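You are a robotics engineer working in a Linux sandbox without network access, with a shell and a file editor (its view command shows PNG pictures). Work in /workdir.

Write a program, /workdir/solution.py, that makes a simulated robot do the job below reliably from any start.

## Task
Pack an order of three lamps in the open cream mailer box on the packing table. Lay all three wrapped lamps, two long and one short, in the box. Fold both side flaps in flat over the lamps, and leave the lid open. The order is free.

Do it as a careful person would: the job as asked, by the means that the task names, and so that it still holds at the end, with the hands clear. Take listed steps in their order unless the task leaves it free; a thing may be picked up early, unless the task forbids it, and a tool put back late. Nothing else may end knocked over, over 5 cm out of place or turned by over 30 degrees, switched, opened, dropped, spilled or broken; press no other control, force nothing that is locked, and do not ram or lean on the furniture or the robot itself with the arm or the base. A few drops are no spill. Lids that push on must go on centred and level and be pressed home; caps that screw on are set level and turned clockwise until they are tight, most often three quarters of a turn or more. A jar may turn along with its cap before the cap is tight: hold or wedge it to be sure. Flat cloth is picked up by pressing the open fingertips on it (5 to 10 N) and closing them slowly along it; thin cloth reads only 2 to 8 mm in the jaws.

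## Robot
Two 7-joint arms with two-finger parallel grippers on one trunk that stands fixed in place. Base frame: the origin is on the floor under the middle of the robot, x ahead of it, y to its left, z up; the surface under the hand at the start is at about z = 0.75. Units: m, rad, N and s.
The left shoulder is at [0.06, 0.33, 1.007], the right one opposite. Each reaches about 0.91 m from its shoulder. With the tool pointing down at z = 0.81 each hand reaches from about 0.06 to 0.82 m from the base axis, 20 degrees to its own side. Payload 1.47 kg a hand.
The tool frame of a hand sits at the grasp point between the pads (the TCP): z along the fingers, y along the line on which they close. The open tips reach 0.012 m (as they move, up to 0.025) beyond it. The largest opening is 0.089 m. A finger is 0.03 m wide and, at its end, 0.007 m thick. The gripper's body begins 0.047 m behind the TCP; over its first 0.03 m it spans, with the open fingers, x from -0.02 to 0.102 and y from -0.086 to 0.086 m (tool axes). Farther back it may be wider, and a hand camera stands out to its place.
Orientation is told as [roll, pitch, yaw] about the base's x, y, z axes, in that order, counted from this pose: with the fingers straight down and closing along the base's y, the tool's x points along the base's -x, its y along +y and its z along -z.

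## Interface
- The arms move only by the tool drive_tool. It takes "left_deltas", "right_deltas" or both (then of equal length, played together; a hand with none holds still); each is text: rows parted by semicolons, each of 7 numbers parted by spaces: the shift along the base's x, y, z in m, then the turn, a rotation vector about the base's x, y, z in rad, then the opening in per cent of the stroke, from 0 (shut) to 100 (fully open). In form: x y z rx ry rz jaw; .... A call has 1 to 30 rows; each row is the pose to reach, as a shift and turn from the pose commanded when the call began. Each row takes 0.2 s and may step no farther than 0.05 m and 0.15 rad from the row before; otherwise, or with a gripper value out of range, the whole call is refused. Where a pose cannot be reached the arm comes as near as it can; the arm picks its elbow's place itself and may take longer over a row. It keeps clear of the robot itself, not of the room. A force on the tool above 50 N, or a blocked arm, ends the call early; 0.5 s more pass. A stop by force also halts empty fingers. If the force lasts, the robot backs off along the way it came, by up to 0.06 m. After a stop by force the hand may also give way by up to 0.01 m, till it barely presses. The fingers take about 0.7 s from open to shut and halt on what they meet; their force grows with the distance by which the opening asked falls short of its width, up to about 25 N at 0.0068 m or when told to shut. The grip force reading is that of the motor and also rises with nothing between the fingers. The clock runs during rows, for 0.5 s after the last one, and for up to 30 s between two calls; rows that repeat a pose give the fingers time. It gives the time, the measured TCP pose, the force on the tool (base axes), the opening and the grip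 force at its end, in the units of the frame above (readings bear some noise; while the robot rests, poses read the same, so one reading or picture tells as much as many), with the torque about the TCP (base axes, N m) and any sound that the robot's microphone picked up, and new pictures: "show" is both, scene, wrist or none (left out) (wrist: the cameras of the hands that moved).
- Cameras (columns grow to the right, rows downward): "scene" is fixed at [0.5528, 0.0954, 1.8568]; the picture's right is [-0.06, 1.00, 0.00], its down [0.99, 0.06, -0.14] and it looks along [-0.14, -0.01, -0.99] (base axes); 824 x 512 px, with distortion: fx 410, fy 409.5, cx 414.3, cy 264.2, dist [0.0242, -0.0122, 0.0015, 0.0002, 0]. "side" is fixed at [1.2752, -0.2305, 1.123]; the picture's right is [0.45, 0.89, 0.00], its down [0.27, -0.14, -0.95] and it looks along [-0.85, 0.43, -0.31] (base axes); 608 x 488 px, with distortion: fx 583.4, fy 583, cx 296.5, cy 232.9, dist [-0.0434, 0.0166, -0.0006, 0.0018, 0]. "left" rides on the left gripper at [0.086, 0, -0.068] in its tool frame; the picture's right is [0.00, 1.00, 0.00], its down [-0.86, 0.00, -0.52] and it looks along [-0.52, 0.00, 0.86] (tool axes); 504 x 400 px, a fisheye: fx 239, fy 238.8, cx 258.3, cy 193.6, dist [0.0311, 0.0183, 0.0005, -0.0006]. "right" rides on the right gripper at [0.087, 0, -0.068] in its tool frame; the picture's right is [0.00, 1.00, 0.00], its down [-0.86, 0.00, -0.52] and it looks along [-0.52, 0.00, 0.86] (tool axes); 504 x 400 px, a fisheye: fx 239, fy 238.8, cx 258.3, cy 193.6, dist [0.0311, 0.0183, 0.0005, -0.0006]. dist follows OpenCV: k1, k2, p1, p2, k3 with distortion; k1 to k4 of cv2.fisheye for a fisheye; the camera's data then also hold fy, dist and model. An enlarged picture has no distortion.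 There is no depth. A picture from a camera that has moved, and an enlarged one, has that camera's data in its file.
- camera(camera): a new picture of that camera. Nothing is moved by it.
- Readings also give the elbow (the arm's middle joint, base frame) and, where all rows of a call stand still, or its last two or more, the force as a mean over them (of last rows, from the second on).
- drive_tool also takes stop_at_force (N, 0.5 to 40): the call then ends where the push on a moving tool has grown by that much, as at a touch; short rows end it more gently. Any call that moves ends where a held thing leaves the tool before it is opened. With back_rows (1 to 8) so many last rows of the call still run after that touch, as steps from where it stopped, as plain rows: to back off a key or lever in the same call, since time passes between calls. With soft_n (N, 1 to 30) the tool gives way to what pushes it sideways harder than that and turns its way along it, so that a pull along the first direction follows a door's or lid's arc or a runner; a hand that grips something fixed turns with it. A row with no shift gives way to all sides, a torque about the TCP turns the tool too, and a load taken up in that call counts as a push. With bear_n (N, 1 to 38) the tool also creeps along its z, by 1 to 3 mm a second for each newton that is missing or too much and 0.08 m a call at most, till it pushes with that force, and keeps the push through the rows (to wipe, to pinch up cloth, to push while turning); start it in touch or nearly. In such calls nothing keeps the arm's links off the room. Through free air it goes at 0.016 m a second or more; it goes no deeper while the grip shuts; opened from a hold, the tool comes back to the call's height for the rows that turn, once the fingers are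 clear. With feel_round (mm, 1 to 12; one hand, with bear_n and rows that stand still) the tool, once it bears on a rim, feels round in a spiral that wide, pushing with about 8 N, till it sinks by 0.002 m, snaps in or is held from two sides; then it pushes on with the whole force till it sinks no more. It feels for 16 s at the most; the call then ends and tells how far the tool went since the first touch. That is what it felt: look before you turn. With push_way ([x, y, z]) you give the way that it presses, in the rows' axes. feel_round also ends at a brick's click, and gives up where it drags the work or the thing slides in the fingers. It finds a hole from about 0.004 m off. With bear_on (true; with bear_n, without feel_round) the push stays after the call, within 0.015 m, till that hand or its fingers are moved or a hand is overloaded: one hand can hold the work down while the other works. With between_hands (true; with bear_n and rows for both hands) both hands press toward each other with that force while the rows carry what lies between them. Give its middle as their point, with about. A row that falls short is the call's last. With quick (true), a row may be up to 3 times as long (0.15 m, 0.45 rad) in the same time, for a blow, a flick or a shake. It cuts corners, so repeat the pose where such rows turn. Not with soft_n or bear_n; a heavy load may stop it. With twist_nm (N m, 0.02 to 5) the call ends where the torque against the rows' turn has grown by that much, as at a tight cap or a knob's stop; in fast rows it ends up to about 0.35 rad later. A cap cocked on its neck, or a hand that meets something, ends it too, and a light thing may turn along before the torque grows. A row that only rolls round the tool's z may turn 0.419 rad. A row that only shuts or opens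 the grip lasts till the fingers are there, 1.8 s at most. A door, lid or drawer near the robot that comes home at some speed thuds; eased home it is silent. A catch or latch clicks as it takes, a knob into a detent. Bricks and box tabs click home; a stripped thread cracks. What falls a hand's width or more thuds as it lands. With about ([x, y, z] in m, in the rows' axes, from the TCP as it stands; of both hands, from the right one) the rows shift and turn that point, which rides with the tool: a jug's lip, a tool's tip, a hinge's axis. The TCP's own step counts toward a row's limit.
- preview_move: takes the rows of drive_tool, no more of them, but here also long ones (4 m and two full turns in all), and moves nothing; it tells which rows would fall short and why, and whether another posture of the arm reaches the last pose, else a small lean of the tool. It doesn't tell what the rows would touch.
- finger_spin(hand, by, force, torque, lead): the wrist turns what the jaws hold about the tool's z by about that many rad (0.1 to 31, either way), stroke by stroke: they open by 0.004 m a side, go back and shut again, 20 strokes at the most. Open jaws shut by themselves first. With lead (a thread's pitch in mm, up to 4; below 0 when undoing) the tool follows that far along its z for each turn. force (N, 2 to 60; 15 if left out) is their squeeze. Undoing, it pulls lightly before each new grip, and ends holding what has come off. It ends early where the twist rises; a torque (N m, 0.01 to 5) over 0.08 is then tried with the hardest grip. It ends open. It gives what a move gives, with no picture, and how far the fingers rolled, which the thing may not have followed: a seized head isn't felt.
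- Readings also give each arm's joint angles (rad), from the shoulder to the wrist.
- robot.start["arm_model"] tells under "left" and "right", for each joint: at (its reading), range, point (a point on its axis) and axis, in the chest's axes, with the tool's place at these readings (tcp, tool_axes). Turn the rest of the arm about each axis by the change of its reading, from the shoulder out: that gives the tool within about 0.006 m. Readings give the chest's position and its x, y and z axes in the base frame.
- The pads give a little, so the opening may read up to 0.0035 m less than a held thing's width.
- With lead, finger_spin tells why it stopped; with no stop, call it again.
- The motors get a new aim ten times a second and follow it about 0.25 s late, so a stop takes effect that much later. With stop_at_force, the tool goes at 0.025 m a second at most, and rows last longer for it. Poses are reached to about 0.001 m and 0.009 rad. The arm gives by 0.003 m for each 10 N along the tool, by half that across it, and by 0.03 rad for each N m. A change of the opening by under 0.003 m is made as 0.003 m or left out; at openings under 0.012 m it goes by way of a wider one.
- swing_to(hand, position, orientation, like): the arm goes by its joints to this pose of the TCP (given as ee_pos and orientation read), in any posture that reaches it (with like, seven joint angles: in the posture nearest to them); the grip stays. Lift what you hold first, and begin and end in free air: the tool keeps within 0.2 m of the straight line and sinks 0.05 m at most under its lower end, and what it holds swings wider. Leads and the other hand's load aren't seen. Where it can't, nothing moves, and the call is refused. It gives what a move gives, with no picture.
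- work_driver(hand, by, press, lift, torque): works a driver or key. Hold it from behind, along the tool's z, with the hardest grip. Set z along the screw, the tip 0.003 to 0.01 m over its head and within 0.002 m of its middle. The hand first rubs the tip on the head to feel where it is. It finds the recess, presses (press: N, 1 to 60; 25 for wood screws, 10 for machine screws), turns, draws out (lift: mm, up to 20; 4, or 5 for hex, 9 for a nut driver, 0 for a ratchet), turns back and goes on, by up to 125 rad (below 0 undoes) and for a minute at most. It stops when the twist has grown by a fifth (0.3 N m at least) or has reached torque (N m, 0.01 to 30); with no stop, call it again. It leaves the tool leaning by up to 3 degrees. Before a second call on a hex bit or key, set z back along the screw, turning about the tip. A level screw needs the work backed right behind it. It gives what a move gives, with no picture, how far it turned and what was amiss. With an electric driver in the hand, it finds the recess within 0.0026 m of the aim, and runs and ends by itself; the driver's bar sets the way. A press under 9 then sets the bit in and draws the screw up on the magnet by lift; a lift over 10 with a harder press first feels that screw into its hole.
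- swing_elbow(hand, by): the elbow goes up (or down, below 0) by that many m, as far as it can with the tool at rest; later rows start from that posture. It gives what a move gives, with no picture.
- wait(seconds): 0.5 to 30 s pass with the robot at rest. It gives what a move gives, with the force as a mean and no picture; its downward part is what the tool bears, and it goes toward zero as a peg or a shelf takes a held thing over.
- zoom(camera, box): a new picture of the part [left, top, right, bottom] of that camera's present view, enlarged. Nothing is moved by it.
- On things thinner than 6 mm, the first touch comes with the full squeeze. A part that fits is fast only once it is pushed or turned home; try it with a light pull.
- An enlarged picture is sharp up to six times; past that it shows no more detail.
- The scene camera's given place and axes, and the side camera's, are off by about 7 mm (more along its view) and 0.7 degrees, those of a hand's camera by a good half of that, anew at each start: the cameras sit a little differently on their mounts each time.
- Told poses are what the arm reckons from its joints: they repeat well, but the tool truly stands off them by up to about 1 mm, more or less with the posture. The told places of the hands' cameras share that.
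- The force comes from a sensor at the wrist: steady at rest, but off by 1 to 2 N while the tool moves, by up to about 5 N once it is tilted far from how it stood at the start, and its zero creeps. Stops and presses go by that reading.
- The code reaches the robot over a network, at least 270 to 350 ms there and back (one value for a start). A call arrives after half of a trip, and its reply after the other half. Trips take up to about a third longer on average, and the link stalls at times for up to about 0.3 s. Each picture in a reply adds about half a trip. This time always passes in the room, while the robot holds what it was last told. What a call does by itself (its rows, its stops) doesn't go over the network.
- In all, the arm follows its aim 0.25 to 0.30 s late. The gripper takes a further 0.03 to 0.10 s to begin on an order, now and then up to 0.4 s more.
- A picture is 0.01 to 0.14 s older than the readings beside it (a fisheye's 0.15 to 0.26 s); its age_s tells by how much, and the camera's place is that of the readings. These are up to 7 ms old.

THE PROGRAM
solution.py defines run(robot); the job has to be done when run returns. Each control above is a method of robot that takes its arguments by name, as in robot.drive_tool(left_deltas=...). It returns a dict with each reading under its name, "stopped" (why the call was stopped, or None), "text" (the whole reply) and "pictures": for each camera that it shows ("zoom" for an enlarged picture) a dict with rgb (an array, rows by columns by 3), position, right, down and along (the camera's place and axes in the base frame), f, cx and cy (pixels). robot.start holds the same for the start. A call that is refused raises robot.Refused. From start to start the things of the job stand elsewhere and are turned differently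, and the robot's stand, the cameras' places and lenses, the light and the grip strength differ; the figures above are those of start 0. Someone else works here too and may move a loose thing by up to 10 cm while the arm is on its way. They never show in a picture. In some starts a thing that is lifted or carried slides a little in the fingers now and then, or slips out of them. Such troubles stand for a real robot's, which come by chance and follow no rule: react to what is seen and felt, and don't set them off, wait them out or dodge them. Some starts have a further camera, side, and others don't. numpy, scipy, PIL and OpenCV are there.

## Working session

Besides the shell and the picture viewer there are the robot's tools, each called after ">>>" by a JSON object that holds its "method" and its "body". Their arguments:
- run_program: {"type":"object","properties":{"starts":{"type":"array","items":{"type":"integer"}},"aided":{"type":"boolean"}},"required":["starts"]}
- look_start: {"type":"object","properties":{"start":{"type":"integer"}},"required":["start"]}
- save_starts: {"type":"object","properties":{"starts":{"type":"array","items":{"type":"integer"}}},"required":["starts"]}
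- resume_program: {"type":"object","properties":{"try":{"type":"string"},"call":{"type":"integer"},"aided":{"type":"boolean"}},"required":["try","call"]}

Start 0 reads:
clock: 0.0
left_ee_pos: [0.4473, 0.3332, 1.0596]
left_orientation: [-0.002, -0.002, 0.0]
left_contact_force: [0.0, 0.0, 0.0]
left_ft_torque: [0.0, 0.0, 0.0]
left_grip_width: 0.0888
left_finger_force: 0.0
left_joint angles: [-0.976, -0.473, 0.773, 2.079, 0.328, 1.421, 2.829]
left_elbow: [0.034, 0.2271, 1.2849]
right_ee_pos: [0.4518, -0.1023, 1.0439]
right_orientation: [0.002, -0.001, 0.0]
right_contact_force: [0.0, 0.0, 0.0]
right_ft_torque: [0.0, 0.0, 0.0]
right_grip_width: 0.0888
right_finger_force: 0.0
right_joint angles: [0.529, -0.091, -0.002, 1.922, 0.0, 1.309, -2.615]
right_elbow: [0.0821, -0.317, 1.3039]
chest position: [-0.0, -0.0001, 1.0069]
chest axes: [[1.0, 0.0, 0.0], [0.0, 1.0, 0.0], [0.0, 0.0, 1.0]]
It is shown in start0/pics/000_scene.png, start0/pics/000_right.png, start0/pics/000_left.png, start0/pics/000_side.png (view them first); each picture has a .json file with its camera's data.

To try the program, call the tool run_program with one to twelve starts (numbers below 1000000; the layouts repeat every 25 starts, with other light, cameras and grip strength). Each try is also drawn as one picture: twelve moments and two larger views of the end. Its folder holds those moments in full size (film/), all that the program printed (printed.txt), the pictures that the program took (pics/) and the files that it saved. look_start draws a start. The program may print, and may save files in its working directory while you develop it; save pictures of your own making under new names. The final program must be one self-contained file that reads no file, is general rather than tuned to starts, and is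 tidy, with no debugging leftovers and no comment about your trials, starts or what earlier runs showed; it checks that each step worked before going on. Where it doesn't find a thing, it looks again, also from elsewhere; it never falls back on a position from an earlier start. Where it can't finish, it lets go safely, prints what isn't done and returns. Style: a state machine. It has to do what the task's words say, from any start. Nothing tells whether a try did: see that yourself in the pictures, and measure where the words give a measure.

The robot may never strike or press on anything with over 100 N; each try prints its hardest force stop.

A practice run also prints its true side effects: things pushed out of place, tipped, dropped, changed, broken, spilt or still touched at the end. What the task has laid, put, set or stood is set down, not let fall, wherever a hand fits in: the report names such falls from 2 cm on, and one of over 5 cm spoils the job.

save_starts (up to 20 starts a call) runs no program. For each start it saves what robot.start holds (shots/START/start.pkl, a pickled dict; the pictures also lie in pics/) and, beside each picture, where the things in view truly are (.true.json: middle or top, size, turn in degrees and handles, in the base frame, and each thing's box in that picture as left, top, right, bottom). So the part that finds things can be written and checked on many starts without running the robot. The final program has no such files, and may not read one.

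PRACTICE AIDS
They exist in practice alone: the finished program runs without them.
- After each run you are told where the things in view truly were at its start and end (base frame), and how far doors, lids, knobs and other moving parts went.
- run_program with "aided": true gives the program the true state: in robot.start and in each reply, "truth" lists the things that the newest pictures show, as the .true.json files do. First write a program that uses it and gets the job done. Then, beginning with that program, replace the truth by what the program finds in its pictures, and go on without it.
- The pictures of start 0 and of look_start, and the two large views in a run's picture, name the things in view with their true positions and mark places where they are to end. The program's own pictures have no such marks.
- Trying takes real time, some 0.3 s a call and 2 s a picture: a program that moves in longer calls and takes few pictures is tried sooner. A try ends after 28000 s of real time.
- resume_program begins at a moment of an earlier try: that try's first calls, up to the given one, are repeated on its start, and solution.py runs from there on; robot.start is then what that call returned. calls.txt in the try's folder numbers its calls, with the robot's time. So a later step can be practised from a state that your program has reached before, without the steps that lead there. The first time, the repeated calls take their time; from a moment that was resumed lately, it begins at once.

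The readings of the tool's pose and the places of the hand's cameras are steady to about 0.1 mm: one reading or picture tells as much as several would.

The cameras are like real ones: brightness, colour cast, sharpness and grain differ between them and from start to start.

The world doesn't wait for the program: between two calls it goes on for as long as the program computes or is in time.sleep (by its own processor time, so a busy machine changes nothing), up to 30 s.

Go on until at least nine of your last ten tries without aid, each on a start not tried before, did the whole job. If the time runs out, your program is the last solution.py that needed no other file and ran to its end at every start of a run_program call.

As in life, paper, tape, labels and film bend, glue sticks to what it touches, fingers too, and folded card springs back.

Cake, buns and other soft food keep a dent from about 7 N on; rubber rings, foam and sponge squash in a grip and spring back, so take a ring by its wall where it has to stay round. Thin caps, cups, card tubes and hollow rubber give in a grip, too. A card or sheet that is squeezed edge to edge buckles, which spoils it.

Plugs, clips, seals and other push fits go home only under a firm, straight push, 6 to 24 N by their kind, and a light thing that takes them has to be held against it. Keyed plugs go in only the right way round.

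```bash
cd /workdir && ls -laR . | head -50 && cat start0/pics/*.json
```

```text
.:
total 16
drwxr-xr-x  4 agent agent 4096 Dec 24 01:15 .
drwxr-xr-x 22 root  root  4096 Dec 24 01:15 ..
drwxr-xr-x  2 agent agent 4096 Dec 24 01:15 pics
drwxr-xr-x  3 agent agent 4096 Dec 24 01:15 start0

./pics:
total 8
drwxr-xr-x 2 agent agent 4096 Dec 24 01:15 .
drwxr-xr-x 4 agent agent 4096 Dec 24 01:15 ..

./start0:
total 12
drwxr-xr-x 3 agent agent 4096 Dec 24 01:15 .
drwxr-xr-x 4 agent agent 4096 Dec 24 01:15 ..
drwxr-xr-x 2 agent agent 4096 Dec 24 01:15 pics

./start0/pics:
total 1552
drwxr-xr-x 2 agent agent   4096 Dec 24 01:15 .
drwxr-xr-x 3 agent agent   4096 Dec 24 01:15 ..
-rw-r--r-- 1 agent agent    269 Jan  1  1970 000_left.json
-rw-r--r-- 1 agent agent 260219 Jan  1  1970 000_left.png
-rw-r--r-- 1 agent agent    268 Jan  1  1970 000_right.json
-rw-r--r-- 1 agent agent 312410 Jan  1  1970 000_right.png
-rw-r--r-- 1 agent agent    276 Jan  1  1970 000_scene.json
-rw-r--r-- 1 agent agent 619905 Jan  1  1970 000_scene.png
-rw-r--r-- 1 agent agent    274 Jan  1  1970 000_side.json
-rw-r--r-- 1 agent agent 363272 Jan  1  1970 000_side.png
{"position": [0.3612, 0.3326, 1.1279], "right": [-0.0019, 1.0, -0.0011], "down": [0.8547, 0.0022, 0.5191], "along": [0.5191, 0.0, -0.8547], "f": 239.0, "cx": 258.3, "cy": 193.6, "fy": 238.8, "dist": [0.0311, 0.0183, 0.0005, -0.0006], "model": "fisheye", "age_s": 0.212}{"position": [0.3653, -0.102, 1.1117], "right": [-0.0013, 1.0, 0.001], "down": [0.855, 0.0006, 0.5187], "along": [0.5188, 0.0015, -0.855], "f": 239.0, "cx": 258.3, "cy": 193.6, "fy": 238.8, "dist": [0.0311, 0.0183, 0.0005, -0.0006], "model": "fisheye", "age_s": 0.168}{"position": [0.5528, 0.0954, 1.8568], "right": [-0.0594, 0.9982, 0.0], "down": [0.9885, 0.0589, -0.1393], "along":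 [-0.1391, -0.0083, -0.9902], "f": 410.0, "cx": 414.3, "cy": 264.2, "fy": 409.5, "dist": [0.0242, -0.0122, 0.0015, 0.0002, 0], "model": "radial", "age_s": 0.099}{"position": [1.2752, -0.2305, 1.123], "right": [0.4548, 0.8906, 0.0], "down": [0.2743, -0.14, -0.9514], "along": [-0.8473, 0.4327, -0.3079], "f": 583.4, "cx": 296.5, "cy": 232.9, "fy": 583.0, "dist": [-0.0434, 0.0166, -0.0006, 0.0018, 0], "model": "radial", "age_s": 0.092}
```

View /workdir/start0/pics/000_scene.png

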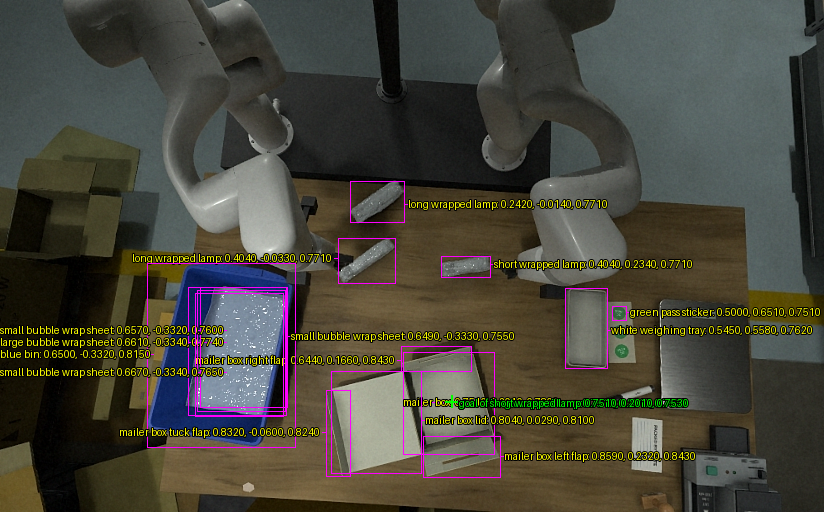

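View /workdir/start0/pics/000_side.png

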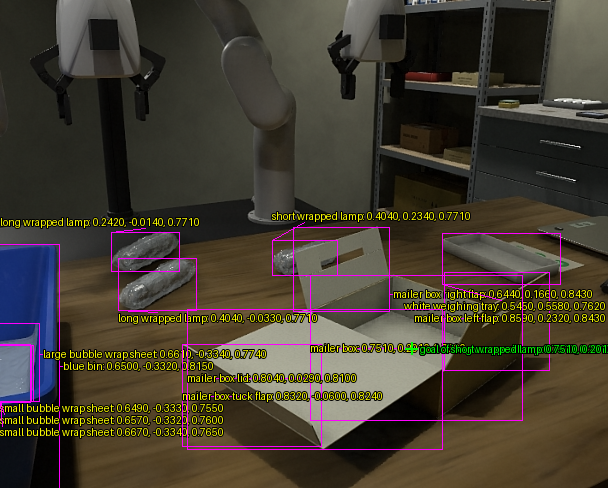

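View /workdir/start0/pics/000_left.png

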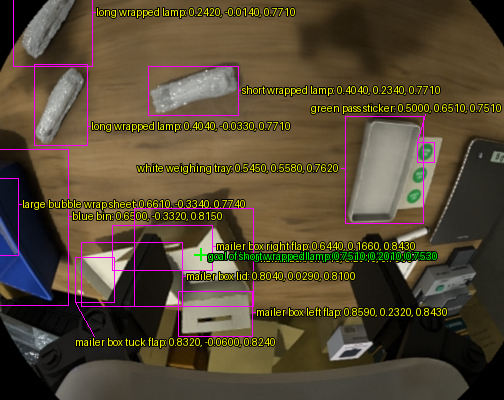

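View /workdir/start0/pics/000_right.png

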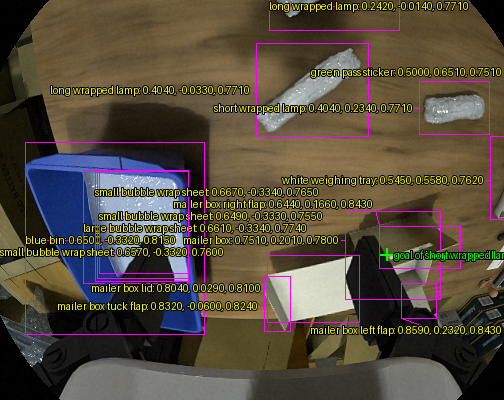

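>>> {"method": "save_starts", "body": {"starts": [0,1,2,3,4,5,6,7,8,9,10,11,12,13,14,15,16,17,18,19]}}

```text
shots/0: start.pkl, pics/000_scene.true.json, pics/000_right.true.json, pics/000_left.true.json, pics/000_side.true.json
shots/1: start.pkl, pics/000_scene.true.json, pics/000_right.true.json, pics/000_left.true.json, pics/000_side.true.json
shots/2: start.pkl, pics/000_scene.true.json, pics/000_right.true.json, pics/000_left.true.json, pics/000_side.true.json
shots/3: start.pkl, pics/000_scene.true.json, pics/000_right.true.json, pics/000_left.true.json, pics/000_side.true.json
shots/4: start.pkl, pics/000_scene.true.json, pics/000_right.true.json, pics/000_left.true.json, pics/000_side.true.json
shots/5: start.pkl, pics/000_scene.true.json, pics/000_right.true.json, pics/000_left.true.json, pics/000_side.true.json
shots/6: start.pkl, pics/000_scene.true.json, pics/000_right.true.json, pics/000_left.true.json, pics/000_side.true.json
shots/7: start.pkl, pics/000_scene.true.json, pics/000_right.true.json, pics/000_left.true.json, pics/000_side.true.json
shots/8: start.pkl, pics/000_scene.true.json, pics/000_right.true.json, pics/000_left.true.json, pics/000_side.true.json
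shots/9: start.pkl, pics/000_scene.true.json, pics/000_right.true.json, pics/000_left.true.json, pics/000_side.true.json
shots/10: start.pkl, pics/000_scene.true.json, pics/000_right.true.json, pics/000_left.true.json, pics/000_side.true.json
shots/11: start.pkl, pics/000_scene.true.json, pics/000_right.true.json, pics/000_left.true.json, pics/000_side.true.json
shots/12: start.pkl, pics/000_scene.true.json, pics/000_right.true.json, pics/000_left.true.json, pics/000_side.true.json
shots/13: start.pkl, pics/000_scene.true.json, pics/000_right.true.json, pics/000_left.true.json, pics/000_side.true.json
shots/14: start.pkl, pics/000_scene.true.json, pics/000_right.true.json, pics/000_left.true.json, pics/000_side.true.json
shots/15: start.pkl, pics/000_scene.true.json, pics/000_right.true.json, pics/000_left.true.json, pics/000_side.true.json
shots/16: start.pkl, pics/000_scene.true.json, pics/000_right.true.json, pics/000_left.true.json, pics/000_side.true.json
shots/17: start.pkl, pics/000_scene.true.json, pics/000_right.true.json, pics/000_left.true.json, pics/000_side.true.json
shots/18: start.pkl, pics/000_scene.true.json, pics/000_right.true.json, pics/000_left.true.json, pics/000_side.true.json
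shots/19: start.pkl, pics/000_scene.true.json, pics/000_right.true.json, pics/000_left.true.json, pics/000_side.true.json
```

```bash
cd /workdir && ls -R shots | head -40; cat shots/0/pics/*scene.true.json; nproc; free -g; python3 -c "import cv2, numpy, scipy; print(cv2.__version__, numpy.__version__, scipy.__version__)"; python3 --version; pip list 2>/dev/null
```

```text
shots:
0
1
10
11
12
13
14
15
16
17
18
19
2
3
4
5
6
7
8
9

shots/0:
pics
start.pkl

shots/0/pics:
000_left.json
000_left.png
000_left.true.json
000_right.json
000_right.png
000_right.true.json
000_scene.json
000_scene.png
000_scene.true.json
000_side.json
000_side.png
000_side.true.json

{"time_s": 0.0, "things": [{"name": "long wrapped lamp", "centre": [0.404, -0.033, 0.771], "size": [0.04, 0.171, 0.042], "yaw": 39.0, "tilt": 0, "foot_top_z": [0.75, 0.792], "box": [338, 238, 395, 283]}, {"name": "mailer box", "top": [0.751, 0.201, 0.753], "size": [0.19, 0.172], "yaw": -163.0}, {"name": "long wrapped lamp", "centre": [0.242, -0.014, 0.771], "size": [0.051, 0.158, 0.042], "yaw": -140.0, "tilt": 0, "foot_top_z": [0.75, 0.792], "box": [350, 181, 404, 222]}, {"name": "short wrapped lamp", "centre": [0.404, 0.234, 0.771], "size": [0.044, 0.134, 0.042], "yaw": -168.0, "tilt": 0, "foot_top_z": [0.75, 0.792], "box": [441, 256, 490, 277]}, {"name": "mailer box right flap", "centre": [0.644, 0.166, 0.843], "handles": [[0.632, 0.164, 0.874]], "moves": "turns", "axis": [0.29, -0.96, 0.0], "pivot": [0.655, 0.172, 0.808], "now": 110.0, "shut_open": [0.0, 180.0], "box": [401, 346, 471, 371]}, {"name": "mailer box left flap", "centre": [0.859, 0.232, 0.843], "handles": [[0.87, 0.238, 0.874]], "moves": "turns", "axis": [-0.29, 0.96, 0.0], "pivot": [0.847, 0.23, 0.808], "now": 110.0, "shut_open": [0.0, 180.0], "box":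 [423, 436, 500, 477]}, {"name": "blue bin", "centre": [0.65, -0.332, 0.815], "size": [0.261, 0.395, 0.13], "yaw": -96.0, "tilt": 0, "foot_top_z": [0.75, 0.88], "box": [147, 263, 295, 447]}, {"name": "white weighing tray", "centre": [0.545, 0.558, 0.762], "size": [0.1, 0.2, 0.025], "yaw": -90.0, "tilt": 0, "foot_top_z": [0.75, 0.775], "box": [565, 288, 607, 368]}, {"name": "large bubble wrap sheet", "centre": [0.661, -0.334, 0.774], "corners": [[0.809, -0.252, 0.789], [0.535, -0.223, 0.793], [0.506, -0.414, 0.786], [0.799, -0.444, 0.789]], "top_z": 0.797, "own_corners": [[0.535, -0.223, 0.793], [0.506, -0.414, 0.786], [0.799, -0.444, 0.789], [0.809, -0.252, 0.789]], "lies_open": 0.89, "box": [188, 287, 286, 415]}, {"name": "small bubble wrap sheet", "centre": [0.649, -0.333, 0.755], "corners": [[0.801, -0.26, 0.755], [0.512, -0.235, 0.755], [0.497, -0.406, 0.755], [0.786, -0.432, 0.755]], "top_z": 0.755, "own_corners": [[0.512, -0.235, 0.755], [0.497, -0.406, 0.755], [0.786, -0.432, 0.755], [0.801, -0.26, 0.755]], "lies_open": 1.0, "box": [200, 287, 287, 407]}, {"name": "small bubble wrap sheet", "centre": [0.657, -0.332, 0.76], "corners": [[0.81, -0.262, 0.76], [0.522, -0.231, 0.76], [0.504, -0.402, 0.76], [0.792, -0.433, 0.76]], "top_z": 0.76, "own_corners": [[0.522, -0.231, 0.76], [0.504, -0.402, 0.76], [0.792, -0.433, 0.76], [0.81, -0.262, 0.76]], "lies_open": 1.0, "box": [197, 290, 285, 411]}, {"name": "small bubble wrap sheet", "centre": [0.667, -0.334, 0.765], "corners": [[0.82, -0.262, 0.765], [0.531, -0.235, 0.765], [0.515, -0.406, 0.765], [0.803, -0.433, 0.764]], "top_z": 0.765, "own_corners": [[0.531, -0.235, 0.765], [0.515, -0.406, 0.765], [0.803, -0.433, 0.764], [0.82, -0.262, 0.765]], "lies_open": 1.0, "box": [195, 293, 283, 416]}, {"name": "mailer box tuck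 flap", "centre": [0.832, -0.06, 0.824], "handles": [[0.832, -0.064, 0.83]], "moves": "turns", "axis": [-0.96, -0.29, 0.0], "pivot": [0.83, -0.055, 0.81], "now": 68.0, "shut_open": [90.0, 0.0], "box": [326, 390, 350, 476]}, {"name": "mailer box", "centre": [0.751, 0.201, 0.78], "size": [0.2, 0.182, 0.06], "yaw": -163.0, "tilt": 0, "foot_top_z": [0.75, 0.81], "box": [403, 352, 494, 454]}, {"name": "mailer box lid", "centre": [0.804, 0.029, 0.81], "handles": [[0.828, -0.048, 0.808]], "moves": "turns", "axis": [0.96, 0.29, 0.0], "pivot": [0.778, 0.114, 0.811], "now": 180.9, "shut_open": [0.0, 180.0], "box": [331, 371, 421, 473]}, {"name": "green pass sticker", "centre": [0.5, 0.651, 0.751], "size": [0.036, 0.036, 0.0], "yaw": -90.0, "tilt": 0, "foot_top_z": [0.75, 0.751], "box": [612, 306, 626, 320]}]}2
               total        used        free      shared  buff/cache   available
Mem:               3           0           3           0           0           3
Swap:              0           0           0
4.12.0 2.3.5 1.16.1
Python 3.13.15
```

>>> {"method": "save_starts", "body": {"starts": [20,21,22,23,24,25,26,27,28,29,30,31,32,33,34,35,36,37,38,39]}}

```text
shots/20: start.pkl, pics/000_scene.true.json, pics/000_right.true.json, pics/000_left.true.json, pics/000_side.true.json
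shots/21: start.pkl, pics/000_scene.true.json, pics/000_right.true.json, pics/000_left.true.json, pics/000_side.true.json
shots/22: start.pkl, pics/000_scene.true.json, pics/000_right.true.json, pics/000_left.true.json, pics/000_side.true.json
shots/23: start.pkl, pics/000_scene.true.json, pics/000_right.true.json, pics/000_left.true.json, pics/000_side.true.json
shots/24: start.pkl, pics/000_scene.true.json, pics/000_right.true.json, pics/000_left.true.json, pics/000_side.true.json
shots/25: start.pkl, pics/000_scene.true.json, pics/000_right.true.json, pics/000_left.true.json, pics/000_side.true.json
shots/26: start.pkl, pics/000_scene.true.json, pics/000_right.true.json, pics/000_left.true.json, pics/000_side.true.json
shots/27: start.pkl, pics/000_scene.true.json, pics/000_right.true.json, pics/000_left.true.json, pics/000_side.true.json
shots/28: start.pkl, pics/000_scene.true.json, pics/000_right.true.json, pics/000_left.true.json, pics/000_side.true.json
shots/29: start.pkl, pics/000_scene.true.json, pics/000_right.true.json, pics/000_left.true.json, pics/000_side.true.json
shots/30: start.pkl, pics/000_scene.true.json, pics/000_right.true.json, pics/000_left.true.json, pics/000_side.true.json
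shots/31: start.pkl, pics/000_scene.true.json, pics/000_right.true.json, pics/000_left.true.json, pics/000_side.true.json
shots/32: start.pkl, pics/000_scene.true.json, pics/000_right.true.json, pics/000_left.true.json, pics/000_side.true.json
shots/33: start.pkl, pics/000_scene.true.json, pics/000_right.true.json, pics/000_left.true.json, pics/000_side.true.json
shots/34: start.pkl, pics/000_scene.true.json, pics/000_right.true.json, pics/000_left.true.json, pics/000_side.true.json
shots/35: start.pkl, pics/000_scene.true.json, pics/000_right.true.json, pics/000_left.true.json, pics/000_side.true.json
shots/36: start.pkl, pics/000_scene.true.json, pics/000_right.true.json, pics/000_left.true.json, pics/000_side.true.json
shots/37: start.pkl, pics/000_scene.true.json, pics/000_right.true.json, pics/000_left.true.json, pics/000_side.true.json
shots/38: start.pkl, pics/000_scene.true.json, pics/000_right.true.json, pics/000_left.true.json, pics/000_side.true.json
shots/39: start.pkl, pics/000_scene.true.json, pics/000_right.true.json, pics/000_left.true.json, pics/000_side.true.json
```

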